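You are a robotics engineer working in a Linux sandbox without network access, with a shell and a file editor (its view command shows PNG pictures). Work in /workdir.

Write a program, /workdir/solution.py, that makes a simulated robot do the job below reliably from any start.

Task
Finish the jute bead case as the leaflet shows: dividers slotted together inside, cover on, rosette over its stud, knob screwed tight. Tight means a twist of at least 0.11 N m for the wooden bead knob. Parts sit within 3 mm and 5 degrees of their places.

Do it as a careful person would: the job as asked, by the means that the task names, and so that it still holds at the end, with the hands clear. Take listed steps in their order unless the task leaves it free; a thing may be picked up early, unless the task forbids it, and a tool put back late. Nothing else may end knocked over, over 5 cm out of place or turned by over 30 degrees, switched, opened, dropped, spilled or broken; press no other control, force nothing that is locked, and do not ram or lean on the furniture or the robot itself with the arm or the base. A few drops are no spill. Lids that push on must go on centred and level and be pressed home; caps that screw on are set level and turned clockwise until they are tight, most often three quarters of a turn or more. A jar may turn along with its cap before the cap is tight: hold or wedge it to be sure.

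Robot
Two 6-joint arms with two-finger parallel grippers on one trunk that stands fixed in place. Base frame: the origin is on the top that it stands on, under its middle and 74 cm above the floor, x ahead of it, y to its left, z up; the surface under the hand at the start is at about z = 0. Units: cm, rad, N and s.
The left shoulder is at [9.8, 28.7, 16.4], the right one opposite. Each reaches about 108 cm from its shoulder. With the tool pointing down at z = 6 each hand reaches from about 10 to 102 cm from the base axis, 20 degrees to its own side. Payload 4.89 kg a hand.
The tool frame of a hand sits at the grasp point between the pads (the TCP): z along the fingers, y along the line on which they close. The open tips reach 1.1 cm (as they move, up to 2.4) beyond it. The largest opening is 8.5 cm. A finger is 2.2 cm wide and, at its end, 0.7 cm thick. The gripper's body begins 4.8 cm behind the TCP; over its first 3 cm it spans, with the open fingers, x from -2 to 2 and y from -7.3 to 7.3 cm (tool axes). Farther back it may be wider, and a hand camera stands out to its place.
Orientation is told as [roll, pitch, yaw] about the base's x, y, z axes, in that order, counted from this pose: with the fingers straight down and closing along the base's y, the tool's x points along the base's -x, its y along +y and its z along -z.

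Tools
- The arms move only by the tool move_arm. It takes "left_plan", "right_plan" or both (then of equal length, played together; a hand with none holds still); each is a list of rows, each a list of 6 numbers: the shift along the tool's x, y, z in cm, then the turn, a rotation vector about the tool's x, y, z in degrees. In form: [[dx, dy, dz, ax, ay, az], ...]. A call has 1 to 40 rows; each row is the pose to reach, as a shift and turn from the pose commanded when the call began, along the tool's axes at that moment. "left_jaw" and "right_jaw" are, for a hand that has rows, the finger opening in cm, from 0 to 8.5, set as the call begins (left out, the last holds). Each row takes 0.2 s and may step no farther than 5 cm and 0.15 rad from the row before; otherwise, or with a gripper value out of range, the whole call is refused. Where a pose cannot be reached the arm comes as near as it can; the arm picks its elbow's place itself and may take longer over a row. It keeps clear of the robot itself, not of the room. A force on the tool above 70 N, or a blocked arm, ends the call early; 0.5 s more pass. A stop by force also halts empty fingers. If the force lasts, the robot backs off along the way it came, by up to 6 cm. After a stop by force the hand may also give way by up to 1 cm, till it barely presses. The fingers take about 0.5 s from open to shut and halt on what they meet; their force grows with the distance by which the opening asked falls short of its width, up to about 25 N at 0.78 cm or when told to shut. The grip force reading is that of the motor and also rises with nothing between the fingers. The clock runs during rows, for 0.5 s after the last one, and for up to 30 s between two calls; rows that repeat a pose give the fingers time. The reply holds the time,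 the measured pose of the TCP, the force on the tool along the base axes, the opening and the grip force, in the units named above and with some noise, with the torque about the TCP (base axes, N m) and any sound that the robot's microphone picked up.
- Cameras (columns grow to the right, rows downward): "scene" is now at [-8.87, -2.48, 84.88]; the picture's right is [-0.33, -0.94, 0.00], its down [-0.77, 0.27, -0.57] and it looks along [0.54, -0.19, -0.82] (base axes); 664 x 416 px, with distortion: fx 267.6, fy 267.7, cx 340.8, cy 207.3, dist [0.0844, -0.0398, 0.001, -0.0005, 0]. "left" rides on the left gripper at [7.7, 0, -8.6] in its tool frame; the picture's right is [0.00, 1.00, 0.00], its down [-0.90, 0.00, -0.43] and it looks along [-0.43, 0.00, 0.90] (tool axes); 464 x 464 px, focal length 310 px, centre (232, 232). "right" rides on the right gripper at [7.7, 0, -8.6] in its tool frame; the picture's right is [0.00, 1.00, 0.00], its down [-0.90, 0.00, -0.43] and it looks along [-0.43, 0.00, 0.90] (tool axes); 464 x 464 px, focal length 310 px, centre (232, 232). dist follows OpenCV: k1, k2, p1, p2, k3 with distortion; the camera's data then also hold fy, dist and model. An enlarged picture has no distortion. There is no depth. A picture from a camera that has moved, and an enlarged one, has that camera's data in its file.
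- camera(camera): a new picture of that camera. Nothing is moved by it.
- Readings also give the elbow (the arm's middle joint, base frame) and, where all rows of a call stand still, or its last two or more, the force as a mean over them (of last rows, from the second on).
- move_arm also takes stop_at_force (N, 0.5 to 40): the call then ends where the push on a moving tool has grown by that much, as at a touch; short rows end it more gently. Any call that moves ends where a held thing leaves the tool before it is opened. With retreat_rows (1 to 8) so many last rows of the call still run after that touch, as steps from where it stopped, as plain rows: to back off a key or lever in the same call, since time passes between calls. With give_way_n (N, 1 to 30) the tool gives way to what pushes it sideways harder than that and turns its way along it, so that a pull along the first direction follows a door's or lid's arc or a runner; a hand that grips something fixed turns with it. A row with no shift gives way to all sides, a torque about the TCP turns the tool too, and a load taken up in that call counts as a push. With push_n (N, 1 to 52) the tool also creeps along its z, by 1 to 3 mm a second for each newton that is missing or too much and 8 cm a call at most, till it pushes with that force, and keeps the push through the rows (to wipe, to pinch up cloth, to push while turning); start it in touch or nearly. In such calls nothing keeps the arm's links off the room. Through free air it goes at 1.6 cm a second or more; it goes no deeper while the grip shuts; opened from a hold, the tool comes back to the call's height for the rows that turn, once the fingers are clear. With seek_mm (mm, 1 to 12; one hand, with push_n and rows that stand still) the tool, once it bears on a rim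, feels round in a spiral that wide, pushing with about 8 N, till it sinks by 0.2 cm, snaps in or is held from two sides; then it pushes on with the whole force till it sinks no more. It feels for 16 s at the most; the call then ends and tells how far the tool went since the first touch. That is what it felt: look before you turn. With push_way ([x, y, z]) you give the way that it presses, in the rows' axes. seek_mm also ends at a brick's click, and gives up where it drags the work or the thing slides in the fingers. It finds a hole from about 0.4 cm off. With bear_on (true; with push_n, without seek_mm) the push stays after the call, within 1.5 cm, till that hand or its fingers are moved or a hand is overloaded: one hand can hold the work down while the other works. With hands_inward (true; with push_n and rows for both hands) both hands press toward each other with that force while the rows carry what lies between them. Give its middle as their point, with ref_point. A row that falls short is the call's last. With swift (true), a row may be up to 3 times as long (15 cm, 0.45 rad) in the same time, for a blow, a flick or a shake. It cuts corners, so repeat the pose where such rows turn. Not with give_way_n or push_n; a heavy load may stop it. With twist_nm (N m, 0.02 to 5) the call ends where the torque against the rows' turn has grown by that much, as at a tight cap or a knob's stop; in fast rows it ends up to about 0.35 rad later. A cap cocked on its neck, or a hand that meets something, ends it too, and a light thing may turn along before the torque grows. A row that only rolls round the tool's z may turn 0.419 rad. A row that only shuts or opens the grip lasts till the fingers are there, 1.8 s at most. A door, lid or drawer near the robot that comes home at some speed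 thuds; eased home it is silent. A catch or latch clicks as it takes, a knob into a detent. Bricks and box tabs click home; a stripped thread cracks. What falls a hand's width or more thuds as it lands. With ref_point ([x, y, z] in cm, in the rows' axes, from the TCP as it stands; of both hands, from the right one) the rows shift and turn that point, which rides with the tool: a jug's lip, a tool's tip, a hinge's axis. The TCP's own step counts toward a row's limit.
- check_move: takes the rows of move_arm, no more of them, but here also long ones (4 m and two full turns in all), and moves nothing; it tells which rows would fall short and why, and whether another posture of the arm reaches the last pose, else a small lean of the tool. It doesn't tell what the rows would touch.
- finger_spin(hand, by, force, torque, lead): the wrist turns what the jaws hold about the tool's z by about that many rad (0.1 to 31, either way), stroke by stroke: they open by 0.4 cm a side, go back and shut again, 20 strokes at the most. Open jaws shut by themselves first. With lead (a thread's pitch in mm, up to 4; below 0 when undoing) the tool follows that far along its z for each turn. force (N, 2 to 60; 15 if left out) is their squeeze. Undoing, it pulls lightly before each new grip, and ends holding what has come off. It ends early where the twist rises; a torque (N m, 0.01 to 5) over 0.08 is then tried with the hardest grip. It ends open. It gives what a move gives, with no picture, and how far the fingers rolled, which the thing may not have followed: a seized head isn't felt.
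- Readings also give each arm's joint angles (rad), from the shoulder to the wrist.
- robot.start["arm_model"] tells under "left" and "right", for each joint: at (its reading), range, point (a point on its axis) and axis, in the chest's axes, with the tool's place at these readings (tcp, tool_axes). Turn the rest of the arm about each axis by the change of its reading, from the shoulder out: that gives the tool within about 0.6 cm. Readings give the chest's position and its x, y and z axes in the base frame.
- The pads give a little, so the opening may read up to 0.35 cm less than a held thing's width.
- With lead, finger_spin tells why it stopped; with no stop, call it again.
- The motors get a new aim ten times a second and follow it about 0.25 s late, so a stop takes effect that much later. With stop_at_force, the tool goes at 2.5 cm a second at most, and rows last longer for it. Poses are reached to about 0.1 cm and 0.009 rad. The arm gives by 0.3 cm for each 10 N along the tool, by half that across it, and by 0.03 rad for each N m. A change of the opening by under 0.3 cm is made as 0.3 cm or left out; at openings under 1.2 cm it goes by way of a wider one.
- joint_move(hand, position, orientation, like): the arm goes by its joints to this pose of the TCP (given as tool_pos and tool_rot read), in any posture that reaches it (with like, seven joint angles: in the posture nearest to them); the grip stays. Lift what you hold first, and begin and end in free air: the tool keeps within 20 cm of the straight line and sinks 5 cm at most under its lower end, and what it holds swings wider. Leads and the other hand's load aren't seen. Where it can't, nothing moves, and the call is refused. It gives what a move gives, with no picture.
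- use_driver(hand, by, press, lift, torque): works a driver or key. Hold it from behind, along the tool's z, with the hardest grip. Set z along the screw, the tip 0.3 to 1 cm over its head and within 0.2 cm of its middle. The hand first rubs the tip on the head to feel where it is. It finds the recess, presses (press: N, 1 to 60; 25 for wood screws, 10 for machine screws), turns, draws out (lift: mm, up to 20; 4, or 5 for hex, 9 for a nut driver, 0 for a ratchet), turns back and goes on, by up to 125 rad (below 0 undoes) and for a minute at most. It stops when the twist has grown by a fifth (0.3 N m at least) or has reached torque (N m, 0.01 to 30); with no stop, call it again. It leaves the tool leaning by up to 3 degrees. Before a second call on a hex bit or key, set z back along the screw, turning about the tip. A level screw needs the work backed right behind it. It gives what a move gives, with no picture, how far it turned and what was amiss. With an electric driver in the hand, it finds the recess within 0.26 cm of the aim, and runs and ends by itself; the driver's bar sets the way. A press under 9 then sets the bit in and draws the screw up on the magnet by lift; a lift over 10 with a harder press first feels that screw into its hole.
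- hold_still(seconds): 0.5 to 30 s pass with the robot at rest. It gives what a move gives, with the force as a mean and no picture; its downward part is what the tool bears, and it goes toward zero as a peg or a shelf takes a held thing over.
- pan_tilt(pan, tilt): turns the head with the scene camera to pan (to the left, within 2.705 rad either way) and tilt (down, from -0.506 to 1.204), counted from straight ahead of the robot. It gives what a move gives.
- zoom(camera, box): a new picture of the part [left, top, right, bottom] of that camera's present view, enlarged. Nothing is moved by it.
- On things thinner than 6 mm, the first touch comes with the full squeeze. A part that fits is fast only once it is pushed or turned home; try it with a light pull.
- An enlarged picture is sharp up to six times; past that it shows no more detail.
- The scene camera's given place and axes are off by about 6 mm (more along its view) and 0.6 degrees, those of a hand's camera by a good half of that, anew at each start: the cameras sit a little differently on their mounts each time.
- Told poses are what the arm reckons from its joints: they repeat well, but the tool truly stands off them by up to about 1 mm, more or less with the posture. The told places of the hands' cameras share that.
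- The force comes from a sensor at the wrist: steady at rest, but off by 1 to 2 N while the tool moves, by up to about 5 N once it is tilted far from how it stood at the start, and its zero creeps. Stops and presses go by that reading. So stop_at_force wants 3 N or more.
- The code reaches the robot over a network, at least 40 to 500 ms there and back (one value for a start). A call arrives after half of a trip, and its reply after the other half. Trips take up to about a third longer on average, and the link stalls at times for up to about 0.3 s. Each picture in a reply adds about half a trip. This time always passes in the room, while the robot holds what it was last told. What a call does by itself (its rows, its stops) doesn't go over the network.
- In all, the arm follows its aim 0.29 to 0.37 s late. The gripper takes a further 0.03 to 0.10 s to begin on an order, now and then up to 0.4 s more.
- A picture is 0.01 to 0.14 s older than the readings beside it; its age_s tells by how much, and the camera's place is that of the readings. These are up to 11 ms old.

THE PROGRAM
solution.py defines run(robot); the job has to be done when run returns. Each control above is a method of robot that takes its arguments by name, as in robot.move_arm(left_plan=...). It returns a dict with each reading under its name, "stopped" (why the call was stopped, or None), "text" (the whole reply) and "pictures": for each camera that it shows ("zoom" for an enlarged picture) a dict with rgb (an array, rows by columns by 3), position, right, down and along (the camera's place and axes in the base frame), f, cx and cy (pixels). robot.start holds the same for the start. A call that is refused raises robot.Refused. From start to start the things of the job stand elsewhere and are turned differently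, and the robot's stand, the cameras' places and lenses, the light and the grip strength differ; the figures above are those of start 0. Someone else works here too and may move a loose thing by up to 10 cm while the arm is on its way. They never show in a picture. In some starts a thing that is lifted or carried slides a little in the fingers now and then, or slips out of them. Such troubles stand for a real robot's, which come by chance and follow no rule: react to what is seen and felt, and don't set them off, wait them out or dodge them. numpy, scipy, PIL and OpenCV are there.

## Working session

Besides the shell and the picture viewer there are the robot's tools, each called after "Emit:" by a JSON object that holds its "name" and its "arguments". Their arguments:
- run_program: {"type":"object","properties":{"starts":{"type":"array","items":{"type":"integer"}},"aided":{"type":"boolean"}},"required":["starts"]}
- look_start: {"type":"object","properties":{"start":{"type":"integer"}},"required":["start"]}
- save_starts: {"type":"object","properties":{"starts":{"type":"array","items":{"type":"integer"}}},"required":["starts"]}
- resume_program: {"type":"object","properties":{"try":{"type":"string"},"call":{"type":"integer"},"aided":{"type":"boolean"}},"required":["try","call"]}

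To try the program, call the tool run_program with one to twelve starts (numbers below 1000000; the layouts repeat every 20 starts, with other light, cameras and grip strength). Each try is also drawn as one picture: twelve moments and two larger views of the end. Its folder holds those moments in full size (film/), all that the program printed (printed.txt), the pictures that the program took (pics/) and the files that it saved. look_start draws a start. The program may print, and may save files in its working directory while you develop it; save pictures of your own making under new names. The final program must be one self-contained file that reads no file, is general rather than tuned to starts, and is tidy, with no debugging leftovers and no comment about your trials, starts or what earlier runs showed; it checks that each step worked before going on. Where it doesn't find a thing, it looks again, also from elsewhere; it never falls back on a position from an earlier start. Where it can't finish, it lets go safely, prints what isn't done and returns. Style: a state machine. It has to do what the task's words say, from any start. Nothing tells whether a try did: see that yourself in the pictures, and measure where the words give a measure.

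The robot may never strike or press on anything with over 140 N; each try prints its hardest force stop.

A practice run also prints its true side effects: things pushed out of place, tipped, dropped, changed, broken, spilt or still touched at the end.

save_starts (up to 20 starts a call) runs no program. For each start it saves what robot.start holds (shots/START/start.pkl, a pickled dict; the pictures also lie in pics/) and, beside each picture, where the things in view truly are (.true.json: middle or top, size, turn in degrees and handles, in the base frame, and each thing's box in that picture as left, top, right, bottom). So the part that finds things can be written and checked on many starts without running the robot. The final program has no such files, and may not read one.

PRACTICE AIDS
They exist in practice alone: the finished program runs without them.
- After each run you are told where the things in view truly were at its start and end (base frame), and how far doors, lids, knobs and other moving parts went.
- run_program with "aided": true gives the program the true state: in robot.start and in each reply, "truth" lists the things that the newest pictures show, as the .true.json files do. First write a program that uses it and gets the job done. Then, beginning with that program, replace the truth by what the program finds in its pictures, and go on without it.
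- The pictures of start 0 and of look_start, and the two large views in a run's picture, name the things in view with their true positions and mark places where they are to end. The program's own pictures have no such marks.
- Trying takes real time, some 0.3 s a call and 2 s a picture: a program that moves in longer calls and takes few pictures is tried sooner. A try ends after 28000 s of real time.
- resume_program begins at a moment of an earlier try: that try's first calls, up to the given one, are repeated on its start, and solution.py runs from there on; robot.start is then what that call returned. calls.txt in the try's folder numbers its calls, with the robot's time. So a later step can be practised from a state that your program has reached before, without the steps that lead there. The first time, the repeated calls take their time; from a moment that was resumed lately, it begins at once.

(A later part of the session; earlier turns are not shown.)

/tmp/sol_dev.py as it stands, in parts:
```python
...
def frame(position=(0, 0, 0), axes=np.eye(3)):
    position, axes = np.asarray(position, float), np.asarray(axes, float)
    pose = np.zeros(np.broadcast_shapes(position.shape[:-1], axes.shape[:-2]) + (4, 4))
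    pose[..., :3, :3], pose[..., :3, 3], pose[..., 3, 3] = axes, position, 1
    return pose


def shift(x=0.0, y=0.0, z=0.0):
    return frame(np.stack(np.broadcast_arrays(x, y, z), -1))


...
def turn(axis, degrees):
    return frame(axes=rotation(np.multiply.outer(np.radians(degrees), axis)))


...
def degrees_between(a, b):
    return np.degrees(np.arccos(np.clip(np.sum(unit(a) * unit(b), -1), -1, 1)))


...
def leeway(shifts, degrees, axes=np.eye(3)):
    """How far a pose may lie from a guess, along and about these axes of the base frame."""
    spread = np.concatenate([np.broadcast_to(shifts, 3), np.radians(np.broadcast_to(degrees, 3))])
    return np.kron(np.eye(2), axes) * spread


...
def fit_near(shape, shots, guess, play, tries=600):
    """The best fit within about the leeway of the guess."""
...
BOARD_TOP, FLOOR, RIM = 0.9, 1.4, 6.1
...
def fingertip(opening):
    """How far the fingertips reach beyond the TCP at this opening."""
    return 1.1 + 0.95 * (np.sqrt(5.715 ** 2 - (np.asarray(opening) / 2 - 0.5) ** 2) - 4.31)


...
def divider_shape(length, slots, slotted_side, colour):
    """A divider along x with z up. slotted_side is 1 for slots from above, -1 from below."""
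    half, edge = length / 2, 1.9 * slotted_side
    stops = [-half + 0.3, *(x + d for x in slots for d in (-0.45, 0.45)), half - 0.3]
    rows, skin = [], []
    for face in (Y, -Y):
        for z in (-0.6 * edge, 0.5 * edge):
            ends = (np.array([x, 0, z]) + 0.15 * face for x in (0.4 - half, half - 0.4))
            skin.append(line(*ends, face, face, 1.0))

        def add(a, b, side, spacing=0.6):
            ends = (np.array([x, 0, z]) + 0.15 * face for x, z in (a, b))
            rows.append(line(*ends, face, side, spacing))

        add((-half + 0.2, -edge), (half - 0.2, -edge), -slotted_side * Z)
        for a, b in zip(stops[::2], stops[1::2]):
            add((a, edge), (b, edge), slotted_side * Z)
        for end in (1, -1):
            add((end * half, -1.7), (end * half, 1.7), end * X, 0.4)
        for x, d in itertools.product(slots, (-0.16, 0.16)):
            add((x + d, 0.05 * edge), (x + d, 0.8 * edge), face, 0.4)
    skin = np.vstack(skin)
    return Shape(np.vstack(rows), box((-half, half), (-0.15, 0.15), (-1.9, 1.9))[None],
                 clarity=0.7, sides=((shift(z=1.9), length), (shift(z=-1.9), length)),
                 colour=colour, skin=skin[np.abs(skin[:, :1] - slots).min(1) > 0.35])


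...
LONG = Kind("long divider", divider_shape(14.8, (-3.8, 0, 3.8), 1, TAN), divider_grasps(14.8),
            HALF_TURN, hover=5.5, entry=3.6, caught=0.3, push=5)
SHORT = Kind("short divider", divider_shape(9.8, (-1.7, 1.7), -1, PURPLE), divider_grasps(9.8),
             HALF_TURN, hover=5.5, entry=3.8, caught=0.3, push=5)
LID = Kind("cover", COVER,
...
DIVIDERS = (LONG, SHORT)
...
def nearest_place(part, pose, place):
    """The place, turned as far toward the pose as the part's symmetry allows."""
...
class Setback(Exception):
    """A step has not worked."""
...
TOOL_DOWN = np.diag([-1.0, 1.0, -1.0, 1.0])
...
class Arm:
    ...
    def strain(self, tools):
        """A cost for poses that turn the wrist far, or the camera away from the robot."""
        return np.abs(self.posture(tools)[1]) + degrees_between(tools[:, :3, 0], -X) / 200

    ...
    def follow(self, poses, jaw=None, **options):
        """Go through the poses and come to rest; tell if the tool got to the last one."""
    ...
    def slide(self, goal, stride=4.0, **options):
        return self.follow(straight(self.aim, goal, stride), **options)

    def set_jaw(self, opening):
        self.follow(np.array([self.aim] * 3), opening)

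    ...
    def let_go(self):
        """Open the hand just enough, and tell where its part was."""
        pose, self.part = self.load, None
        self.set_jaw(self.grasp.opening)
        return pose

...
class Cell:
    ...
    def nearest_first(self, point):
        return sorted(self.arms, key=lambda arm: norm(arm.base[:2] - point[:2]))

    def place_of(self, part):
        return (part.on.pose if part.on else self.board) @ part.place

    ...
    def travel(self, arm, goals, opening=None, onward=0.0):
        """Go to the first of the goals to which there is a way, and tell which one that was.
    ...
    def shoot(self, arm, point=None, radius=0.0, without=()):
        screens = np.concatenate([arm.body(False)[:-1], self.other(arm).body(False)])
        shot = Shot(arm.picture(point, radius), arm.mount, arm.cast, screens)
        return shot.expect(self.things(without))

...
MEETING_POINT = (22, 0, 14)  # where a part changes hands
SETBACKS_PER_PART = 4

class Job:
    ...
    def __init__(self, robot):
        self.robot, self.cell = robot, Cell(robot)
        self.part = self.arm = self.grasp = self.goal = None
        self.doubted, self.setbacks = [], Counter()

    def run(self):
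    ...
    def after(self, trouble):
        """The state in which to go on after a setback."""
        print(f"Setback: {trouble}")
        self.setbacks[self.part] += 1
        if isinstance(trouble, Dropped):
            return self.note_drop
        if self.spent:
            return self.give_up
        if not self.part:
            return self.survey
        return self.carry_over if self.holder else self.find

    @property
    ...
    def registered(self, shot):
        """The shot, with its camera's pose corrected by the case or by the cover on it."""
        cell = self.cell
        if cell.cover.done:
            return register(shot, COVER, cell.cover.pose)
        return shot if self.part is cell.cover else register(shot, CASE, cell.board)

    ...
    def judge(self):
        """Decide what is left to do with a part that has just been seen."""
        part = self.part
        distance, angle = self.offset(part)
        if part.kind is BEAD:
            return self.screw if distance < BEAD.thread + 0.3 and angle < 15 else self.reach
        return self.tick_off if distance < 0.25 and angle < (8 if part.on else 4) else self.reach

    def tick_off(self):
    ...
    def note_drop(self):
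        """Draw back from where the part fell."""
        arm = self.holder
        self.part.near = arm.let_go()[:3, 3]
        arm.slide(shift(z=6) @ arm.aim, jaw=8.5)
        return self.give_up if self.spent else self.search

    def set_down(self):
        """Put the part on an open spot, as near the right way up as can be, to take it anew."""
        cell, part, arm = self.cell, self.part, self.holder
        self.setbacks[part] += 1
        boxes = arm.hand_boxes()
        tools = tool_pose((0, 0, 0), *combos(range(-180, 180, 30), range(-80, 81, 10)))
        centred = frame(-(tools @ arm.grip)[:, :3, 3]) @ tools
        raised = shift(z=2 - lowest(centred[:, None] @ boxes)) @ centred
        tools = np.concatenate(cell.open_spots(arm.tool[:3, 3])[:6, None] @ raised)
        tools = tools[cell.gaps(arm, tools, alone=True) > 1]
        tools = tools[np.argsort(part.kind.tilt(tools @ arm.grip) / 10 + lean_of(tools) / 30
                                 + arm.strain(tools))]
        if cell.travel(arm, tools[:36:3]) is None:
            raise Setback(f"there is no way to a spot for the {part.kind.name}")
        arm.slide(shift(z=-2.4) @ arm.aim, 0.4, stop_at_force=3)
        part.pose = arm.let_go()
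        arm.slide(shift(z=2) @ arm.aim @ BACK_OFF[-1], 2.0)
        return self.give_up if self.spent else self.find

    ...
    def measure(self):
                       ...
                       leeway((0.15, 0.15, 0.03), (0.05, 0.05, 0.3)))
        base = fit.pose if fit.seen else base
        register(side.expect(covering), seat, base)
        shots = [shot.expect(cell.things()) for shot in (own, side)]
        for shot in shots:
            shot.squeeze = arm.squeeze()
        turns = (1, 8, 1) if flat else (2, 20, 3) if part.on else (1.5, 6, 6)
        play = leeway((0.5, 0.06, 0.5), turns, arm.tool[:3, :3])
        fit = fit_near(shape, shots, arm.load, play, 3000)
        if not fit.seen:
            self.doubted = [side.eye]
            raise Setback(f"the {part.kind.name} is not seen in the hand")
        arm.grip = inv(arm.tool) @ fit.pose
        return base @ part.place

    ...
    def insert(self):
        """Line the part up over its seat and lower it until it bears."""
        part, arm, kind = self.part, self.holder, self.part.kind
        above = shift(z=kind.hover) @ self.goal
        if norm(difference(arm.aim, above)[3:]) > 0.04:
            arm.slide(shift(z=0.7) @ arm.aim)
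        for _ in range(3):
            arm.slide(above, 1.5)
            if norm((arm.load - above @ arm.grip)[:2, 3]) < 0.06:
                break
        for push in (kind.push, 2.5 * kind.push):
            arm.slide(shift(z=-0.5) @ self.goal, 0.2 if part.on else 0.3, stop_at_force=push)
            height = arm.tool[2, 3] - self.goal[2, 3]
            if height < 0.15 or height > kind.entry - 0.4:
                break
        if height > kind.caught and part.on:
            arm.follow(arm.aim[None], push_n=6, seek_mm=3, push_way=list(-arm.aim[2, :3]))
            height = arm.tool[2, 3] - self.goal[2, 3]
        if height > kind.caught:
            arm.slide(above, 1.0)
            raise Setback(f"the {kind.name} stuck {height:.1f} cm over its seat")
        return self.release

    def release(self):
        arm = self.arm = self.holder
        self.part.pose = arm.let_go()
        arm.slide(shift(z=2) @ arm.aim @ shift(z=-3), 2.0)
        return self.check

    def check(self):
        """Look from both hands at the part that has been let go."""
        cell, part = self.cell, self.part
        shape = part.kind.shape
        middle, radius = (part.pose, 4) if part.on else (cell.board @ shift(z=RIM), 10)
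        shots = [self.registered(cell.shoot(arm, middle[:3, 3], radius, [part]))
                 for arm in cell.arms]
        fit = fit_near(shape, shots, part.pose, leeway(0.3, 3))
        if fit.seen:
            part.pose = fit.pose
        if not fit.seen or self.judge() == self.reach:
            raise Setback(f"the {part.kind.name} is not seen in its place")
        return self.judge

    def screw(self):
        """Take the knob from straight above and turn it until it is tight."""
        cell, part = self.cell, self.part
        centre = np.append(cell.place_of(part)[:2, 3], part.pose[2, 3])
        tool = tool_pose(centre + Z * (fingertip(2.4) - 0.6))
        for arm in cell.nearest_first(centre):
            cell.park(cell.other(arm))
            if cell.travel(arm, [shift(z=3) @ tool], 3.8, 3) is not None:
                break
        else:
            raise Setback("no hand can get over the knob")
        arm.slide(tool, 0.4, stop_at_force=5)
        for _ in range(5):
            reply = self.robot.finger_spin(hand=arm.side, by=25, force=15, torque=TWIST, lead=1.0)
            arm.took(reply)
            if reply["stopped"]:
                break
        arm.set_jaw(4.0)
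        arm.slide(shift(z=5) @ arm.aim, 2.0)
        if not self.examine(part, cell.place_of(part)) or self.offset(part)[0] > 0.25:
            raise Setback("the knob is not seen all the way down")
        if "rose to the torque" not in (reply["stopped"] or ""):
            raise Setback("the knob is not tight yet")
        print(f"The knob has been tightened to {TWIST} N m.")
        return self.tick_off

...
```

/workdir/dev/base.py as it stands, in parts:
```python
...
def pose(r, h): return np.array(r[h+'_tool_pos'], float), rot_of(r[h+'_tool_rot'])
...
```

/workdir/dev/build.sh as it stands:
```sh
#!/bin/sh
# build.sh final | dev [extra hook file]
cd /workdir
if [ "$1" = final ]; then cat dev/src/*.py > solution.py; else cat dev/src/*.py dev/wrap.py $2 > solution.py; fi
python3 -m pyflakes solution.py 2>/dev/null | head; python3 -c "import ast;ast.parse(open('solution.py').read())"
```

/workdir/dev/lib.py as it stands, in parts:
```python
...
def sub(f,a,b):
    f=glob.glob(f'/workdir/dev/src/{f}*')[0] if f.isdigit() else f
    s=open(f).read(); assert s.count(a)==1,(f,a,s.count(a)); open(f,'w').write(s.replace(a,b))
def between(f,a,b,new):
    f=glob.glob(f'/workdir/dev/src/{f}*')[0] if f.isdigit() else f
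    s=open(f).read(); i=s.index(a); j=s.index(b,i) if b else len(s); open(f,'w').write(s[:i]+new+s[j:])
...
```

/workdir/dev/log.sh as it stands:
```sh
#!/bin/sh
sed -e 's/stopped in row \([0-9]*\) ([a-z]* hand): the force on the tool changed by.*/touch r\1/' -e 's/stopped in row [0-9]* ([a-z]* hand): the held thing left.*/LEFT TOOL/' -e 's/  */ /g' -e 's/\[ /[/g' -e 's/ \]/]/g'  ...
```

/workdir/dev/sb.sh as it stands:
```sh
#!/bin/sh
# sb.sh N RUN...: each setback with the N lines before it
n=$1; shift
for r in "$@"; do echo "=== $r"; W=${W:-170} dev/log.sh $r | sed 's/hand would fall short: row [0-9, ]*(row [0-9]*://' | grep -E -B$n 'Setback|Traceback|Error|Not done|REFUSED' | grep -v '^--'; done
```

View /workdir/pics/a.png

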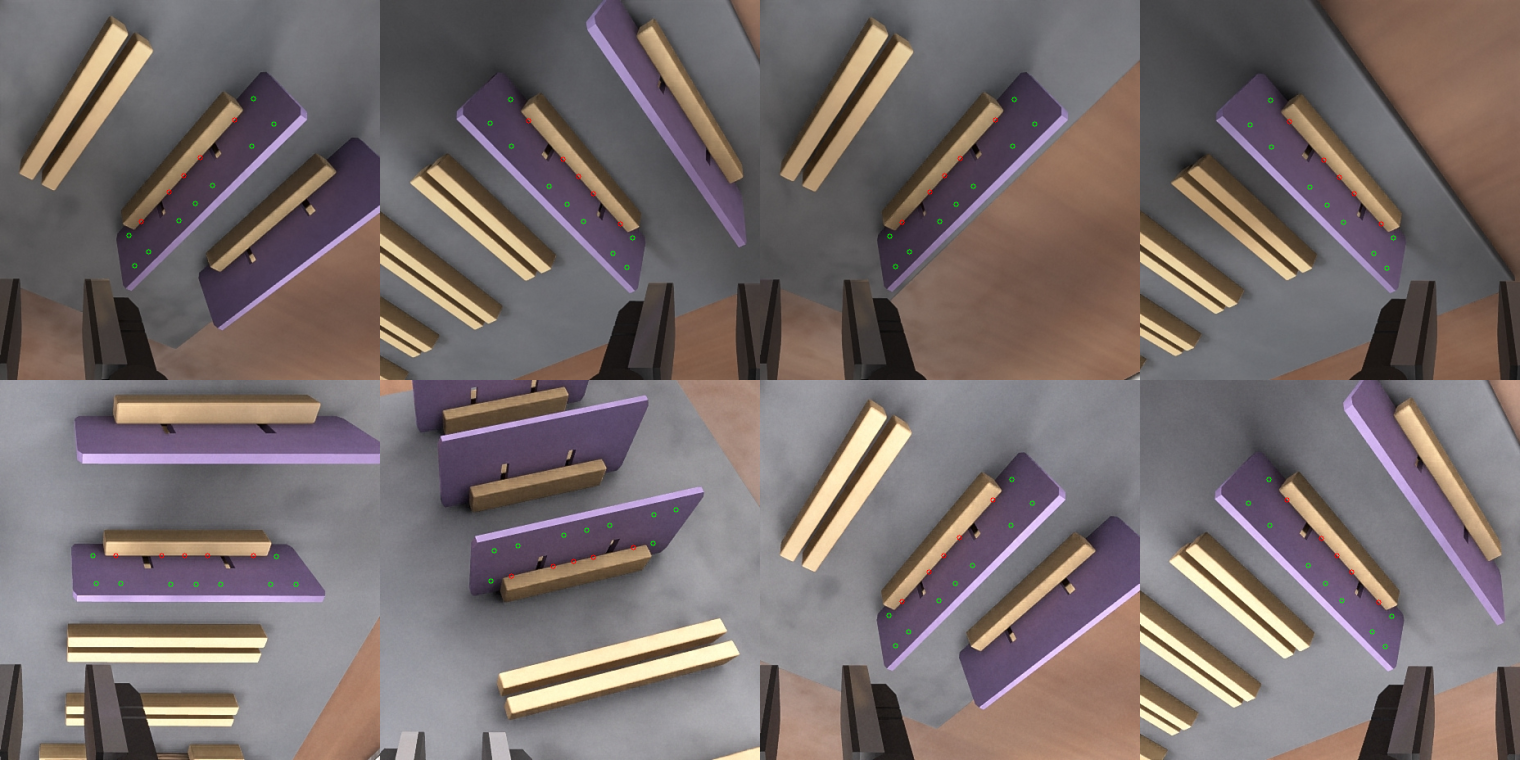

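```bash
cd /workdir && cat > /tmp/e.py <<'E'
import sys; sys.path.insert(0,'dev')
from lib import sub,between
sub('30','for z in (-0.6 * edge, 0.5 * edge):','for z in (-0.3, 1.2):')
sub('70','SETBACKS_PER_PART = 4','SETBACKS_PER_PART = 6')
sub('70','''        self.doubted, self.setbacks = [], Counter()
''','''        self.doubted = []  # eyes from which the part in the hand could not be made out
        self.setbacks, self.presses = Counter(), Counter()
''')
sub('70','''        return self.carry_over if self.holder else self.find
''','''        if not self.holder:
            return self.find
        return self.carry_over if len(self.doubted) < 3 else self.set_down
''')
sub('70','''        return self.tick_off if distance < 0.25 and angle < (8 if part.on else 4) else self.reach
''','''        if distance < 0.25 and angle < (8 if part.on else 4):
            return self.tick_off
        return self.press if self.engaged(part) and self.presses[part] < 3 else self.reach

    def engaged(self, part):
        """Whether the part is a divider that stands partly in its place."""
        local = inv(nearest_place(part, part.pose, self.cell.place_of(part))) @ part.pose
        return (part.kind in DIVIDERS and np.all(np.abs(local[:3, 3]) < (0.8, 0.25, 2.8))
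                and degrees_between(local[:3, 1], Y) < 7 and degrees_between(local[:3, 0], X) < 25)
''')
sub('70','''        cell, part, arm = self.cell, self.part, self.holder
        self.setbacks[part] += 1
''','''        cell, part, arm = self.cell, self.part, self.holder
        self.setbacks[part] += 1
        self.doubted = []
''')
sub('70','''        self.part.near = arm.let_go()[:3, 3]
''','''        self.part.near, self.doubted = arm.let_go()[:3, 3], []
''')
sub('70','''        fit = fit_near(shape, shots, arm.load, play, 3000)
        if not fit.seen:
            self.doubted = [side.eye]
''','''        fit = max((fit_near(shape, shots, arm.load, scale * play, 2500) for scale in (1, 2.5)),
                  key=lambda fit: fit.score)
        if not fit.seen:
            self.doubted.append(side.eye)
''')
between('70','''        for push in (kind.push, 2.5 * kind.push):''','''    def release(self):''','''        arm.slide(shift(z=-0.5) @ self.goal, 0.2 if part.on else 0.3, stop_at_force=kind.push)
        if part.on and arm.tool[2, 3] - self.goal[2, 3] > kind.caught:
            arm.follow(arm.aim[None], push_n=6, seek_mm=3, push_way=list(-arm.aim[2, :3]))
        height = arm.tool[2, 3] - self.goal[2, 3]
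        if height > kind.caught:
            arm.slide(above, 1.0)
            raise Setback(f"the {kind.name} stuck {height:.1f} cm over its seat")
        return self.release

''')
between('70','''    def check(self):''','''    def screw(self):''','''    def check(self):
        """Look from both hands at the part that has been let go."""
        cell, part = self.cell, self.part
        middle, radius = (part.pose, 4) if part.on else (cell.board @ shift(z=RIM), 10)
        shots = [self.registered(cell.shoot(arm, middle[:3, 3], radius, [part]))
                 for arm in cell.arms]
        seat = shift(z=part.kind.thread) @ nearest_place(part, part.pose, cell.place_of(part))
        fit = max((fit_near(part.kind.shape, shots, guess, leeway(0.3, 3))
                   for guess in (part.pose, seat)), key=lambda fit: fit.score)
        if fit.seen:
            part.pose = fit.pose
        if not fit.seen or self.judge() in (self.reach, self.press):
            raise Setback(f"the {part.kind.name} is not seen in its place")
        return self.judge

    def press(self):
        """Push a divider that has stuck on its way in home, at its high end, with shut fingers."""
        cell, part = self.cell, self.part
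        self.presses[part] += 1
        along = np.clip(30 * part.pose[2, 0], -1, 1) * (part.kind.shape.boxes[0, 0, 0] - 2)
        spot = shift(along, 0, 1.9 + fingertip(0))
        home = nearest_place(part, part.pose, cell.place_of(part)) @ spot
        touch = frame((part.pose @ spot)[:3, 3], home[:3, :3])
        goals = shift(z=2) @ touch @ turn(Z, [90, -90]) @ TOOL_DOWN
        for arm in cell.nearest_first(home[:3, 3]):
            if cell.travel(arm, goals[np.argsort(arm.strain(goals))], 0.0, 2) is not None:
                above = arm.aim
                arm.slide(frame(home[:3, 3] - 0.3 * Z, above[:3, :3]), 0.3,
                          stop_at_force=4 + 4 * self.presses[part])
                arm.slide(shift(z=3) @ above, 2.0)
                arm.set_jaw(4.0)
                return self.check
        raise Setback(f"no hand can get over the {part.kind.name}")

''')
sub('30','''HALF_TURN, hover=5.5, entry=3.6, caught=0.3, push=5)''','''HALF_TURN, hover=5.5, entry=3.6, caught=2.6, push=5)''')
sub('30','''HALF_TURN, hover=5.5, entry=3.8, caught=0.3, push=5)''','''HALF_TURN, hover=5.5, entry=3.8, caught=1.6, push=5)''')
E
python3 /tmp/e.py && python3 dev/k3.py && dev/build.sh dev; grep -n "entry" dev/src/*
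```

```text
('knob', np.False_) 17 [0.   0.   0.   0.1  0.17 0.17 0.25 0.32 0.44 0.5  0.52 0.62 0.62 0.66 0.7  0.71 0.75]
('knob', np.True_) 25 [0.09 0.12 0.13 0.13 0.14 0.15 0.17 0.5 ]
('long', np.False_) 4 [0.   0.   0.09 0.21]
('long', np.True_) 64 [0.  0.  0.  0.  0.  0.  0.  0.5]
('rosette', np.False_) 9 [0.   0.   0.   0.   0.   0.   0.21 0.45 0.56]
('rosette', np.True_) 24 [0.   0.   0.   0.   0.   0.02 0.19 0.6 ]
('short', np.False_) 30 [0.   0.   0.   0.25 0.39 0.39 0.41 0.5  0.52 0.56 0.61 0.65 0.66 0.67 0.68 0.69 0.69 0.78 0.78 0.81 0.83 0.84 0.88 0.88 0.88 0.88 0.88 0.88 0.88 0.88]
('short', np.True_) 64 [0.   0.   0.   0.   0.   0.   0.   0.06]
dev/src/30_parts.py:179:    entry: float  # how high over its seat it starts to engage
dev/src/30_parts.py:196:            HALF_TURN, hover=5.5, entry=3.6, caught=2.6, push=5)
dev/src/30_parts.py:198:             HALF_TURN, hover=5.5, entry=3.8, caught=1.6, push=5)
dev/src/30_parts.py:201:           HALF_TURN, hover=2.2, entry=0.9, caught=0.55, push=8)
dev/src/30_parts.py:206:              ANY_TURN, hover=3.4, entry=2.1, caught=1.0, push=4)
dev/src/30_parts.py:212:            hover=1.9, entry=0.6, caught=0.3, push=4, thread=0.6)
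dev/src/70_job.py:339:            rise = max(LOW_THINGS - lowest(arm.tool @ arm.hand_boxes()), part.kind.entry + 1)
```

Emit:
{"name": "run_program", "arguments": {"starts": [2,4,5,6,10,11], "aided": true}}

```text
start 2: the program ran to its end; ended at 713 s after 282 calls; force stops 0; side effects: none; picture: runs/021_start2/film.png
truly, at the start (base frame, cm): long card divider middle [32.5, 9.0, 2.8], turned 0.0 degrees; long card divider middle [32.5, 14.5, 2.8], turned 0.0 degrees; short card divider middle [32.5, 20.0, 2.8], turned 0.0 degrees; short card divider middle [32.5, 25.5, 2.8], turned 0.0 degrees; short card divider middle [32.5, 31.0, 2.8], turned 0.0 degrees; bead case cover middle [32.5, -26.0, 3.2], turned -90.0 degrees; pierced rosette middle [21.3, -38.6, 1.3], turned -51.0 degrees; wooden bead knob middle [19.1, -29.5, 1.1], turned 86.0 degrees; bead case leaflet middle [59.3, -6.5, 13.3], turned -100.0 degrees; jute bead case middle [32.5, -4.5, 3.5], turned -90.0 degrees
truly, at the end (base frame, cm): long card divider middle [34.3, -4.5, 3.3], turned -90.0 degrees; long card divider middle [30.9, -4.5, 3.3], turned -90.0 degrees; short card divider middle [32.5, -8.3, 3.3], turned 0.0 degrees; short card divider middle [32.5, -4.5, 3.3], turned 0.0 degrees; short card divider middle [32.6, -0.7, 3.3], turned 0.0 degrees; bead case cover middle [32.6, -4.5, 7.7], turned -89.0 degrees; pierced rosette middle [32.6, -4.6, 8.3], turned -82.0 degrees; wooden bead knob middle [32.6, -4.5, 9.8], turned 65.0 degrees; jute bead case middle [32.6, -4.5, 3.5], turned -90.0 degrees; bead case leaflet middle [59.3, -6.5, 13.3], turned -100.0 degrees
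setbacks 0 | The bead case is finished.

start 4: the program ran to its end; ended at 667 s after 322 calls; force stops 0; side effects: none; picture: runs/021_start4/film.png
truly, at the start (base frame, cm): long card divider middle [27.5, 19.0, 2.8], turned 0.0 degrees; long card divider middle [27.5, 24.5, 2.8], turned 0.0 degrees; short card divider middle [27.5, 30.0, 2.8], turned 0.0 degrees; short card divider middle [27.5, 35.5, 2.8], turned 0.0 degrees; short card divider middle [27.5, 41.0, 2.8], turned 0.0 degrees; bead case cover middle [31.4, -15.3, 3.2], turned 2.0 degrees; pierced rosette middle [17.1, -29.6, 1.4], turned -71.0 degrees; wooden bead knob middle [35.8, -29.2, 1.9], turned 99.0 degrees; bead case leaflet middle [51.4, 6.7, 13.3], turned -90.0 degrees; jute bead case middle [27.5, 5.5, 3.5], turned -90.0 degrees; project board middle [27.5, 5.5, 1.4], turned -90.0 degrees
truly, at the end (base frame, cm): long card divider middle [29.2, 5.5, 3.3], turned -90.0 degrees; long card divider middle [25.8, 5.6, 3.3], turned -90.0 degrees; short card divider middle [27.5, 1.7, 3.3], turned 0.0 degrees; short card divider middle [27.6, 5.5, 3.3], turned -1.0 degrees; short card divider middle [27.5, 9.4, 3.3], turned 0.0 degrees; bead case cover middle [27.5, 5.5, 7.7], turned 91.0 degrees; pierced rosette middle [27.6, 5.5, 8.3], turned -73.0 degrees; wooden bead knob middle [27.5, 5.5, 9.8], turned 89.0 degrees; jute bead case middle [27.5, 5.5, 3.5], turned -90.0 degrees; project board middle [27.5, 5.5, 1.4], turned -90.0 degrees; bead case leaflet middle [51.4, 6.7, 13.3], turned -90.0 degrees; light switch rocker middle [68.5, -47.0, 45.3], turned to 7.0 degrees (shut -7.0, open 7.0)
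truly, parts that move: light switch rocker turns from -7 (shut) to 7 (open) degrees: 7 at the start, 7 to 7 on the way, 7 at the end
setbacks 1 |    #322 check left hand would fall short: row 19 (row 19: joint 6 at its end (1 is at the shoulder); short by 1.5 cm and 3.7

start 5: the program ran to its end; ended at 617 s after 304 calls; force stops 0; side effects: none; picture: runs/021_start5/film.png
truly, at the start (base frame, cm): long card divider middle [32.5, 14.0, 2.8], turned 0.0 degrees; long card divider middle [32.5, 19.5, 2.8], turned 0.0 degrees; short card divider middle [32.5, 25.0, 2.8], turned 0.0 degrees; short card divider middle [32.5, 30.5, 2.8], turned 0.0 degrees; short card divider middle [32.5, 36.0, 2.8], turned 0.0 degrees; bead case cover middle [32.5, -21.0, 3.2], turned -90.0 degrees; pierced rosette middle [21.6, -36.2, 1.4], turned -119.0 degrees; wooden bead knob middle [42.5, -22.4, 1.9], turned 145.0 degrees; bead case leaflet middle [59.0, -10.1, 13.3], turned -88.0 degrees; jute bead case middle [32.5, 0.5, 3.5], turned -90.0 degrees; project board middle [32.5, 0.5, 1.4], turned -90.0 degrees
truly, at the end (base frame, cm): long card divider middle [34.2, 0.4, 3.3], turned -90.0 degrees; long card divider middle [30.9, 0.4, 3.3], turned -90.0 degrees; short card divider middle [32.5, -3.4, 3.3], turned 0.0 degrees; short card divider middle [32.6, 0.4, 3.3], turned 0.0 degrees; short card divider middle [32.5, 4.2, 3.3], turned 0.0 degrees; bead case cover middle [32.5, 0.4, 7.7], turned -89.0 degrees; pierced rosette middle [32.6, 0.3, 8.3], turned -120.0 degrees; wooden bead knob middle [32.5, 0.4, 9.8], turned 118.0 degrees; bead case leaflet middle [59.0, -10.1, 13.3], turned -88.0 degrees
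setbacks 1 | The bead case is finished.

start 6: the program ran to its end; ended at 639 s after 305 calls; force stops 0; side effects: none; picture: runs/021_start6/film.png
truly, at the start (base frame, cm): long card divider middle [32.5, 4.0, 2.8], turned 0.0 degrees; long card divider middle [32.5, 9.5, 2.8], turned 0.0 degrees; short card divider middle [32.5, 15.0, 2.8], turned 0.0 degrees; short card divider middle [32.5, 20.5, 2.8], turned 0.0 degrees; short card divider middle [32.5, 26.0, 2.8], turned 0.0 degrees; bead case cover middle [36.8, -28.8, 3.2], turned -45.0 degrees; pierced rosette middle [22.6, -36.5, 1.4], turned -91.0 degrees; wooden bead knob middle [42.9, -46.8, 1.9], turned -156.0 degrees; bead case leaflet middle [59.8, -5.0, 13.3], turned -89.0 degrees; jute bead case middle [32.5, -9.5, 3.5], turned -90.0 degrees
truly, at the end (base frame, cm): long card divider middle [34.2, -9.4, 3.3], turned -89.0 degrees; long card divider middle [30.8, -9.5, 3.3], turned -89.0 degrees; short card divider middle [32.6, -13.3, 3.3], turned 1.0 degrees; short card divider middle [32.5, -9.4, 3.3], turned 1.0 degrees; short card divider middle [32.5, -5.6, 3.3], turned 1.0 degrees; bead case cover middle [32.5, -9.5, 7.7], turned -89.0 degrees; pierced rosette middle [32.6, -9.5, 8.3], turned -90.0 degrees; wooden bead knob middle [32.5, -9.5, 9.8], turned 171.0 degrees; jute bead case middle [32.5, -9.5, 3.5], turned -89.0 degrees; project board middle [32.5, -9.5, 1.4], turned -90.0 degrees
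setbacks 2 | The bead case is finished.

start 10: the program ran to its end; ended at 599 s after 268 calls; force stops 0; side effects: none; picture: runs/021_start10/film.png
truly, at the start (base frame, cm): long card divider middle [32.5, 4.0, 2.8], turned 0.0 degrees; long card divider middle [32.5, 9.5, 2.8], turned 0.0 degrees; short card divider middle [32.5, 15.0, 2.8], turned 0.0 degrees; short card divider middle [32.5, 20.5, 2.8], turned 0.0 degrees; short card divider middle [32.5, 26.0, 2.8], turned 0.0 degrees; bead case cover middle [32.5, -31.0, 3.2], turned -90.0 degrees; wooden bead knob middle [38.5, -43.3, 1.9], turned -77.0 degrees; bead case leaflet middle [58.6, -15.1, 13.3], turned -95.0 degrees
truly, at the end (base frame, cm): long card divider middle [34.2, -9.5, 3.3], turned -89.0 degrees; long card divider middle [30.8, -9.5, 3.3], turned -89.0 degrees; short card divider middle [32.5, -13.3, 3.3], turned 1.0 degrees; short card divider middle [32.5, -9.5, 3.3], turned 0.0 degrees; short card divider middle [32.5, -5.6, 3.3], turned 1.0 degrees; bead case cover middle [32.5, -9.5, 7.7], turned -89.0 degrees; pierced rosette middle [32.5, -9.4, 8.3], turned -173.0 degrees; wooden bead knob middle [32.5, -9.5, 9.8], turned -74.0 degrees; bead case leaflet middle [58.6, -15.1, 13.3], turned -95.0 degrees; jute bead case middle [32.5, -9.5, 3.5], turned -89.0 degrees; project board middle [32.5, -9.5, 1.4], turned -90.0 degrees
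setbacks 0 | The bead case is finished.

start 11: the program ran to its end; ended at 643 s after 276 calls; force stops 0; side effects: none; picture: runs/021_start11/film.png
truly, at the start (base frame, cm): long card divider middle [32.5, 14.0, 2.8], turned 0.0 degrees; long card divider middle [32.5, 19.5, 2.8], turned 0.0 degrees; short card divider middle [32.5, 25.0, 2.8], turned 0.0 degrees; short card divider middle [32.5, 30.5, 2.8], turned 0.0 degrees; short card divider middle [32.5, 36.0, 2.8], turned 0.0 degrees; bead case cover middle [30.7, -19.1, 3.2], turned 71.0 degrees; pierced rosette middle [14.9, -27.3, 0.5], turned -15.0 degrees; wooden bead knob middle [42.4, -30.8, 1.9], turned -40.0 degrees; bead case leaflet middle [58.9, 10.2, 13.3], turned -90.0 degrees; jute bead case middle [32.5, 0.5, 3.5], turned -90.0 degrees; project board middle [32.5, 0.5, 1.4], turned -90.0 degrees
truly, at the end (base frame, cm): long card divider middle [34.2, 0.5, 3.3], turned -90.0 degrees; long card divider middle [30.8, 0.5, 3.3], turned -90.0 degrees; short card divider middle [32.5, -3.3, 3.3], turned 0.0 degrees; short card divider middle [32.5, 0.5, 3.3], turned 0.0 degrees; short card divider middle [32.5, 4.2, 3.3], turned 0.0 degrees; bead case cover middle [32.5, 0.5, 7.7], turned 91.0 degrees; pierced rosette middle [32.5, 0.6, 8.3], turned -54.0 degrees; wooden bead knob middle [32.5, 0.5, 9.8], turned -56.0 degrees; bead case leaflet middle [58.9, 10.2, 13.3], turned -90.0 degrees
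setbacks 0 | The bead case is finished.
```

```bash
cd /workdir; dev/sb.sh 4 runs/021_start{4,5,6}; for r in runs/021*; do grep -h "is seen" $r/log.txt | awk '{printf "%s/%s ", $(NF-7), $(NF-4)}'; echo; done; tail -5 runs/021_start4/log.txt | cut -c1-200
```

```text
=== runs/021_start4
The long divider is seen 0.3 mm and 0.4 degrees from its place.
[find]  #80 f14 spot [54] long x2 sup 0.90 st 0.00 [42 40]/[66 63] sc 55 [27.58 24.57 2.82] tilt 0.3 yaw -180.0 ERR [0.08 0.07 0.02] T 0 yaw 0
[reach] [close]  #83 f15 close long x1 sup 1.22 st 0.00 [30]/[35] sc 22 [27.58 24.54 2.83] tilt 0.3 yaw -179.9 ERR [0.08 0.04 0.03] T 0 yaw 0
 #87 left [27.55, 24.57, 11.48] F [0.7, 0.6, -0.9] w 0.0 LEFT TOOL
Setback: the long divider slipped out of the left hand
=== runs/021_start5
The long divider is seen 0.6 mm and 0.7 degrees from its place.
[find]  #101 f21 spot [55] short x2 sup 1.04 st 0.00 [39 40]/[55 55] sc 56 [32.49 24.99 2.81] tilt 0.5 yaw 179.8 ERR [-0.01 -0.01 0.01] T 0 yaw 0
[reach] [close]  #104 f22 close short x1 sup 1.19 st 0.00 [41]/[49] sc 30 [32.49 24.96 2.81] tilt 0.6 yaw 180.0 ERR [-0.01 -0.04 0.01] T 0 yaw 0
 #108 left [32.47, 24.96, 11.46] F [0.2, -0.4, 0.4] w 0.0 LEFT TOOL
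Setback: the short divider slipped out of the left hand
=== runs/021_start6
The short divider is seen 0.8 mm and 0.5 degrees from its place.
[find]  #152 f35 spot [54] short x2 sup 1.06 st 0.00 [40 39]/[53 53] sc 54 [32.46 26. 2.84] tilt 0.1 yaw 180.0 ERR [-0.04 0. 0.04] T 0 yaw 0
[reach] [close]  #155 f36 close short x1 sup 1.32 st 0.00 [41]/[44] sc 31 [32.46 25.98 2.84] tilt 0.1 yaw 180.0 ERR [-0.04 -0.02 0.04] T 0 yaw 0
 #159 left [32.46, 26.01, 11.44] F [0.3, 0.4, -0.2] w 0.0 LEFT TOOL
Setback: the short divider slipped out of the left hand
[insert]  #249 right [32.8, -9.42, 12.66] F [0.0, -0.6, -0.1] w 4.28 touch r9
 #250 right [32.87, -9.75, 9.9] F [-1.0, 3.7, 7.1] w 4.28 the right tool went since the first touch: [0.08, -0.32, -0.55]
[release] [check]  #254 f57 <genexpr> rosette x2 sup 0.80 st 0.00 [29 39]/[76 89] sc 24 [32.69 -9.77 8.23] tilt 1.0 yaw -30.7 ERR [0.09 -0.07 -0.17] T 0 yaw -91
 #254 f58 <genexpr> rosette x2 sup 0.81 st 0.00 [31 38]/[77 88] sc 24 [32.65 -9.72 8.32] tilt 0.7 yaw -30.7 ERR [0.05 -0.02 -0.08] T 0 yaw -91
Setback: the rosette is not seen in its place
1.1/0.8 0.4/0.4 0.5/0.7 0.6/0.6 0.7/0.8 1.6/0.2 1.5/1.4 0.8/0.4 
0.3/0.3 0.7/0.5 0.4/0.7 1.1/0.8 0.5/0.6 0.2/0.4 0.6/2.0 0.4/0.5 
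0.4/0.6 0.6/1.3 0.7/0.6 0.6/0.5 0.3/0.4 0.9/0.4 1.4/0.6 0.6/0.5 
0.3/0.4 0.6/0.3 0.8/0.6 0.3/1.0 0.7/0.6 1.4/0.6 1.2/1.8 1.0/1.0 
0.7/0.2 0.6/0.7 0.3/0.5 0.2/0.4 0.6/0.3 0.8/0.5 0.9/2.1 1.1/1.5 
0.9/0.6 0.2/0.8 0.5/0.1 0.8/0.5 1.1/0.1 0.9/0.1 2.2/2.2 0.7/0.3 
   #318 check left hand would fall short: row 15 (row 15: joint 6 at its end (1 is at the shoulder); short by 1.6 cm and 3.6
   #319 check left hand would fall short: row 16 (row 16: joint 6 at its end (1 is at the shoulder); short by 1.5 cm and 3.7
   #320 check left hand would fall short: row 17 (row 17: joint 6 at its end (1 is at the shoulder); short by 1.7 cm and 3.6
   #321 check left hand would fall short: row 15 (row 15: joint 6 at its end (1 is at the shoulder); short by 1.6 cm and 3.6
   #322 check left hand would fall short: row 19 (row 19: joint 6 at its end (1 is at the shoulder); short by 1.5 cm and 3.7
```

Emit:
{"name": "run_program", "arguments": {"starts": [12,13,14,15,16,17,18,19], "aided": true}}

```text
start 12: the program ran to its end; ended at 655 s after 285 calls; force stops 0; side effects: none; picture: runs/022_start12/film.png
truly, at the start (base frame, cm): long card divider middle [32.5, 14.0, 2.8], turned 0.0 degrees; long card divider middle [32.5, 19.5, 2.8], turned 0.0 degrees; short card divider middle [32.5, 25.0, 2.8], turned 0.0 degrees; short card divider middle [32.5, 30.5, 2.8], turned 0.0 degrees; short card divider middle [32.5, 36.0, 2.8], turned 0.0 degrees; bead case cover middle [32.5, -21.0, 3.2], turned -90.0 degrees; pierced rosette middle [21.9, -35.3, 1.4], turned -76.0 degrees; wooden bead knob middle [44.6, -26.2, 1.4], turned 128.0 degrees; bead case leaflet middle [60.2, 6.1, 13.3], turned -83.0 degrees; jute bead case middle [32.5, 0.5, 3.5], turned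 -90.0 degrees; project board middle [32.5, 0.5, 1.4], turned -90.0 degrees
truly, at the end (base frame, cm): long card divider middle [34.2, 0.4, 3.3], turned -90.0 degrees; long card divider middle [30.8, 0.5, 3.3], turned -90.0 degrees; short card divider middle [32.5, -3.4, 3.3], turned -2.0 degrees; short card divider middle [32.5, 0.4, 3.3], turned -2.0 degrees; short card divider middle [32.4, 4.2, 3.3], turned -2.0 degrees; bead case cover middle [32.5, 0.4, 7.7], turned -89.0 degrees; pierced rosette middle [32.6, 0.4, 8.3], turned -58.0 degrees; wooden bead knob middle [32.5, 0.4, 9.8], turned 112.0 degrees; light switch rocker middle [73.5, -52.0, 45.3], turned to 7.0 degrees (shut -7.0, open 7.0)
truly, parts that move: light switch rocker turns from -7 (shut) to 7 (open) degrees: 7 at the start, 7 to 7 on the way, 7 at the end
setbacks 0 | The bead case is finished.

start 13: the program ran to its end; ended at 685 s after 306 calls; force stops 0; side effects: none; picture: runs/022_start13/film.png
truly, at the start (base frame, cm): long card divider middle [32.5, 9.0, 2.8], turned 0.0 degrees; long card divider middle [32.5, 14.5, 2.8], turned 0.0 degrees; short card divider middle [32.5, 20.0, 2.8], turned 0.0 degrees; short card divider middle [32.5, 25.5, 2.8], turned 0.0 degrees; short card divider middle [32.5, 31.0, 2.8], turned 0.0 degrees; bead case cover middle [32.5, -26.0, 3.2], turned -90.0 degrees; pierced rosette middle [22.9, -39.5, 1.4], turned -134.0 degrees; wooden bead knob middle [21.9, -29.4, 1.9], turned 147.0 degrees; bead case leaflet middle [58.3, 8.7, 13.3], turned -83.0 degrees; jute bead case middle [32.5, -4.5, 3.5], turned -90.0 degrees; project board middle [32.5, -4.5, 1.4], turned -90.0 degrees
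truly, at the end (base frame, cm): long card divider middle [34.2, -4.4, 3.3], turned -91.0 degrees; long card divider middle [30.8, -4.4, 3.3], turned -91.0 degrees; short card divider middle [32.5, -8.2, 3.3], turned -1.0 degrees; short card divider middle [32.5, -4.4, 3.3], turned -1.0 degrees; short card divider middle [32.6, -0.6, 3.3], turned -1.0 degrees; bead case cover middle [32.5, -4.5, 7.7], turned -90.0 degrees; pierced rosette middle [30.0, -1.2, 7.8], turned -100.0 degrees; wooden bead knob middle [32.5, -4.5, 9.8], turned 173.0 degrees; bead case leaflet middle [58.3, 8.7, 13.3], turned -83.0 degrees; jute bead case middle [32.5, -4.5, 3.5], turned -91.0 degrees
setbacks 1 | The bead case is finished.

start 14: the program ran to its end; ended at 404 s after 225 calls; force stops 0; side effects: bb rosette is still touched; picture: runs/022_start14/film.png
truly, at the start (base frame, cm): long card divider middle [27.5, 9.0, 2.8], turned 0.0 degrees; long card divider middle [27.5, 14.5, 2.8], turned 0.0 degrees; short card divider middle [27.5, 20.0, 2.8], turned 0.0 degrees; short card divider middle [27.5, 25.5, 2.8], turned 0.0 degrees; short card divider middle [27.5, 31.0, 2.8], turned 0.0 degrees; bead case cover middle [27.5, -26.0, 3.2], turned -90.0 degrees; pierced rosette middle [15.3, -34.4, 1.1], turned -4.0 degrees; wooden bead knob middle [30.7, -46.0, 1.1], turned 174.0 degrees; bead case leaflet middle [54.0, -5.1, 13.3], turned -97.0 degrees; jute bead case middle [27.5, -4.5, 3.5], turned -90.0 degrees; project board middle [27.5, -4.5, 1.4], turned -90.0 degrees
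truly, at the end (base frame, cm): long card divider middle [29.2, -4.6, 3.3], turned -90.0 degrees; long card divider middle [25.8, -4.6, 3.3], turned -90.0 degrees; short card divider middle [27.4, -8.4, 3.3], turned 0.0 degrees; short card divider middle [27.5, -4.5, 3.3], turned 0.0 degrees; short card divider middle [27.5, -0.8, 3.3], turned 0.0 degrees; bead case cover middle [27.5, -4.5, 7.7], turned -90.0 degrees; pierced rosette middle [35.2, -35.5, 30.7], turned 124.0 degrees; wooden bead knob middle [30.7, -46.0, 1.1], turned 174.0 degrees; bead case leaflet middle [54.0, -5.1, 13.3], turned -97.0 degrees; jute bead case middle [27.5, -4.6, 3.5], turned -90.0 degrees
setbacks 5 | Not done: rosette, knob.

start 15: the program ran to its end; ended at 259 s after 166 calls; force stops 0; side effects: none; picture: runs/022_start15/film.png
truly, at the start (base frame, cm): long card divider middle [27.5, 19.0, 2.8], turned 0.0 degrees; long card divider middle [27.5, 24.5, 2.8], turned 0.0 degrees; short card divider middle [27.5, 30.0, 2.8], turned 0.0 degrees; short card divider middle [27.5, 35.5, 2.8], turned 0.0 degrees; short card divider middle [27.5, 41.0, 2.8], turned 0.0 degrees; bead case cover middle [30.6, -16.2, 3.2], turned -111.0 degrees; pierced rosette middle [24.0, -35.9, 0.5], turned 114.0 degrees; wooden bead knob middle [18.4, -6.8, 1.9], turned -105.0 degrees; bead case leaflet middle [53.2, 15.6, 13.3], turned -83.0 degrees; jute bead case middle [27.5, 5.5, 3.5], turned -90.0 degrees; project board middle [27.5, 5.5, 1.4], turned -90.0 degrees
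truly, at the end (base frame, cm): long card divider middle [29.2, 5.4, 3.3], turned -90.0 degrees; long card divider middle [45.4, -22.4, 0.6], turned -30.0 degrees; short card divider middle [27.5, 30.0, 2.8], turned 0.0 degrees; short card divider middle [27.5, 35.5, 2.8], turned 0.0 degrees; short card divider middle [27.5, 41.0, 2.8], turned 0.0 degrees; bead case cover middle [30.6, -16.2, 3.2], turned -111.0 degrees; pierced rosette middle [24.0, -35.9, 0.5], turned 114.0 degrees; wooden bead knob middle [18.4, -6.8, 1.9], turned -105.0 degrees; bead case leaflet middle [53.2, 15.6, 13.3], turned -83.0 degrees; light switch rocker middle [68.5, -47.0, 45.3], turned to 7.0 degrees (shut -7.0, open 7.0); jute bead case middle [27.5, 5.5, 3.5], turned -90.0 degrees; project board middle [27.5, 5.5, 1.4], turned -90.0 degrees
truly, parts that move: light switch rocker turns from -7 (shut) to 7 (open) degrees: 7 at the start, 7 to 7 on the way, 7 at the end
setbacks 8 | Not done: long divider, short divider, short divider, short divider, cover, rosette, knob.

start 16: the program ran to its end; ended at 595 s after 265 calls; force stops 0; side effects: none; picture: runs/022_start16/film.png
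truly, at the start (base frame, cm): long card divider middle [32.5, 4.0, 2.8], turned 0.0 degrees; long card divider middle [32.5, 9.5, 2.8], turned 0.0 degrees; short card divider middle [32.5, 15.0, 2.8], turned 0.0 degrees; short card divider middle [32.5, 20.5, 2.8], turned 0.0 degrees; short card divider middle [32.5, 26.0, 2.8], turned 0.0 degrees; bead case cover middle [34.1, -25.7, 3.2], turned -178.0 degrees; wooden bead knob middle [38.1, -42.1, 1.9], turned 92.0 degrees; bead case leaflet middle [58.8, -15.7, 13.3], turned -90.0 degrees
truly, at the end (base frame, cm): long card divider middle [34.2, -9.5, 3.3], turned -91.0 degrees; long card divider middle [30.8, -9.5, 3.3], turned -90.0 degrees; short card divider middle [32.5, -13.3, 3.3], turned -1.0 degrees; short card divider middle [32.5, -9.4, 3.3], turned 0.0 degrees; short card divider middle [32.6, -5.6, 3.3], turned -1.0 degrees; bead case cover middle [32.5, -9.5, 7.7], turned -90.0 degrees; pierced rosette middle [32.6, -9.5, 8.3], turned 136.0 degrees; wooden bead knob middle [32.5, -9.5, 9.8], turned 139.0 degrees; bead case leaflet middle [58.8, -15.7, 13.3], turned -90.0 degrees; jute bead case middle [32.5, -9.5, 3.5], turned -90.0 degrees; project board middle [32.5, -9.5, 1.4], turned -90.0 degrees
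setbacks 0 | The bead case is finished.

start 17: the program ran to its end; ended at 697 s after 299 calls; force stops 0; side effects: none; picture: runs/022_start17/film.png
truly, at the start (base frame, cm): long card divider middle [32.5, 14.0, 2.8], turned 0.0 degrees; long card divider middle [32.5, 19.5, 2.8], turned 0.0 degrees; short card divider middle [32.5, 25.0, 2.8], turned 0.0 degrees; short card divider middle [32.5, 30.5, 2.8], turned 0.0 degrees; short card divider middle [32.5, 36.0, 2.8], turned 0.0 degrees; bead case cover middle [32.5, -21.0, 3.2], turned -90.0 degrees; pierced rosette middle [21.1, -39.2, 1.1], turned 84.0 degrees; wooden bead knob middle [42.9, -23.7, 1.9], turned 149.0 degrees; bead case leaflet middle [58.7, -4.5, 13.3], turned -84.0 degrees; jute bead case middle [32.5, 0.5, 3.5], turned -90.0 degrees; project board middle [32.5, 0.5, 1.4], turned -90.0 degrees
truly, at the end (base frame, cm): long card divider middle [34.2, 0.5, 3.3], turned -90.0 degrees; long card divider middle [30.7, 0.5, 3.3], turned -90.0 degrees; short card divider middle [32.4, -3.3, 3.3], turned -1.0 degrees; short card divider middle [32.4, 0.5, 3.3], turned -1.0 degrees; short card divider middle [32.4, 4.3, 3.3], turned -1.0 degrees; bead case cover middle [32.4, 0.6, 7.7], turned -90.0 degrees; pierced rosette middle [32.4, 0.6, 8.3], turned 59.0 degrees; wooden bead knob middle [32.4, 0.6, 9.8], turned 115.0 degrees; light switch rocker middle [73.5, -52.0, 45.3], turned to 7.0 degrees (shut -7.0, open 7.0)
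truly, parts that move: light switch rocker turns from -7 (shut) to 7 (open) degrees: 7 at the start, 7 to 7 on the way, 7 at the end
setbacks 1 | The bead case is finished.

start 18: the program ran to its end; ended at 592 s after 268 calls; force stops 0; side effects: none; picture: runs/022_start18/film.png
truly, at the start (base frame, cm): long card divider middle [32.5, 14.0, 2.8], turned 0.0 degrees; long card divider middle [32.5, 19.5, 2.8], turned 0.0 degrees; short card divider middle [32.5, 25.0, 2.8], turned 0.0 degrees; short card divider middle [32.5, 30.5, 2.8], turned 0.0 degrees; short card divider middle [32.5, 36.0, 2.8], turned 0.0 degrees; bead case cover middle [33.8, -18.4, 3.2], turned -151.0 degrees; pierced rosette middle [23.0, -35.0, 1.4], turned -175.0 degrees; wooden bead knob middle [39.1, -34.1, 1.9], turned 46.0 degrees; bead case leaflet middle [59.3, 4.0, 13.3], turned -86.0 degrees; jute bead case middle [32.5, 0.5, 3.5], turned -90.0 degrees; project board middle [32.5, 0.5, 1.4], turned -90.0 degrees
truly, at the end (base frame, cm): long card divider middle [34.2, 0.5, 3.3], turned -91.0 degrees; long card divider middle [30.8, 0.5, 3.3], turned -91.0 degrees; short card divider middle [32.4, -3.3, 3.3], turned -1.0 degrees; short card divider middle [32.5, 0.5, 3.3], turned -1.0 degrees; short card divider middle [32.5, 4.3, 3.3], turned 0.0 degrees; bead case cover middle [32.5, 0.5, 7.7], turned -90.0 degrees; pierced rosette middle [32.5, 0.5, 8.3], turned -168.0 degrees; wooden bead knob middle [32.5, 0.5, 9.8], turned 35.0 degrees
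setbacks 0 | The bead case is finished.

start 19: the program ran to its end; ended at 749 s after 345 calls; force stops 0; side effects: none; picture: runs/022_start19/film.png
truly, at the start (base frame, cm): long card divider middle [32.5, 14.0, 2.8], turned 0.0 degrees; long card divider middle [32.5, 19.5, 2.8], turned 0.0 degrees; short card divider middle [32.5, 25.0, 2.8], turned 0.0 degrees; short card divider middle [32.5, 30.5, 2.8], turned 0.0 degrees; short card divider middle [32.5, 36.0, 2.8], turned 0.0 degrees; bead case cover middle [36.0, -20.2, 3.2], turned -105.0 degrees; pierced rosette middle [9.8, -27.1, 0.5], turned 133.0 degrees; wooden bead knob middle [44.6, -32.6, 1.4], turned 165.0 degrees; bead case leaflet middle [56.4, 1.3, 13.3], turned -86.0 degrees; jute bead case middle [32.5, 0.5, 3.5], turned -90.0 degrees; project board middle [32.5, 0.5, 1.4], turned -90.0 degrees
truly, at the end (base frame, cm): long card divider middle [34.2, 0.5, 3.3], turned -90.0 degrees; long card divider middle [30.8, 0.5, 3.3], turned -90.0 degrees; short card divider middle [32.6, -3.3, 3.3], turned 0.0 degrees; short card divider middle [32.5, 0.5, 3.3], turned 0.0 degrees; short card divider middle [32.5, 4.3, 3.3], turned 0.0 degrees; bead case cover middle [32.5, 0.6, 7.7], turned -89.0 degrees; pierced rosette middle [32.5, 0.5, 8.3], turned 91.0 degrees; wooden bead knob middle [32.5, 0.6, 9.8], turned 162.0 degrees; light switch rocker middle [73.5, -52.0, 45.3], turned to 7.0 degrees (shut -7.0, open 7.0)
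truly, parts that move: light switch rocker turns from -7 (shut) to 7 (open) degrees: 7 at the start, 7 to 7 on the way, 7 at the end
setbacks 2 | The bead case is finished.
```

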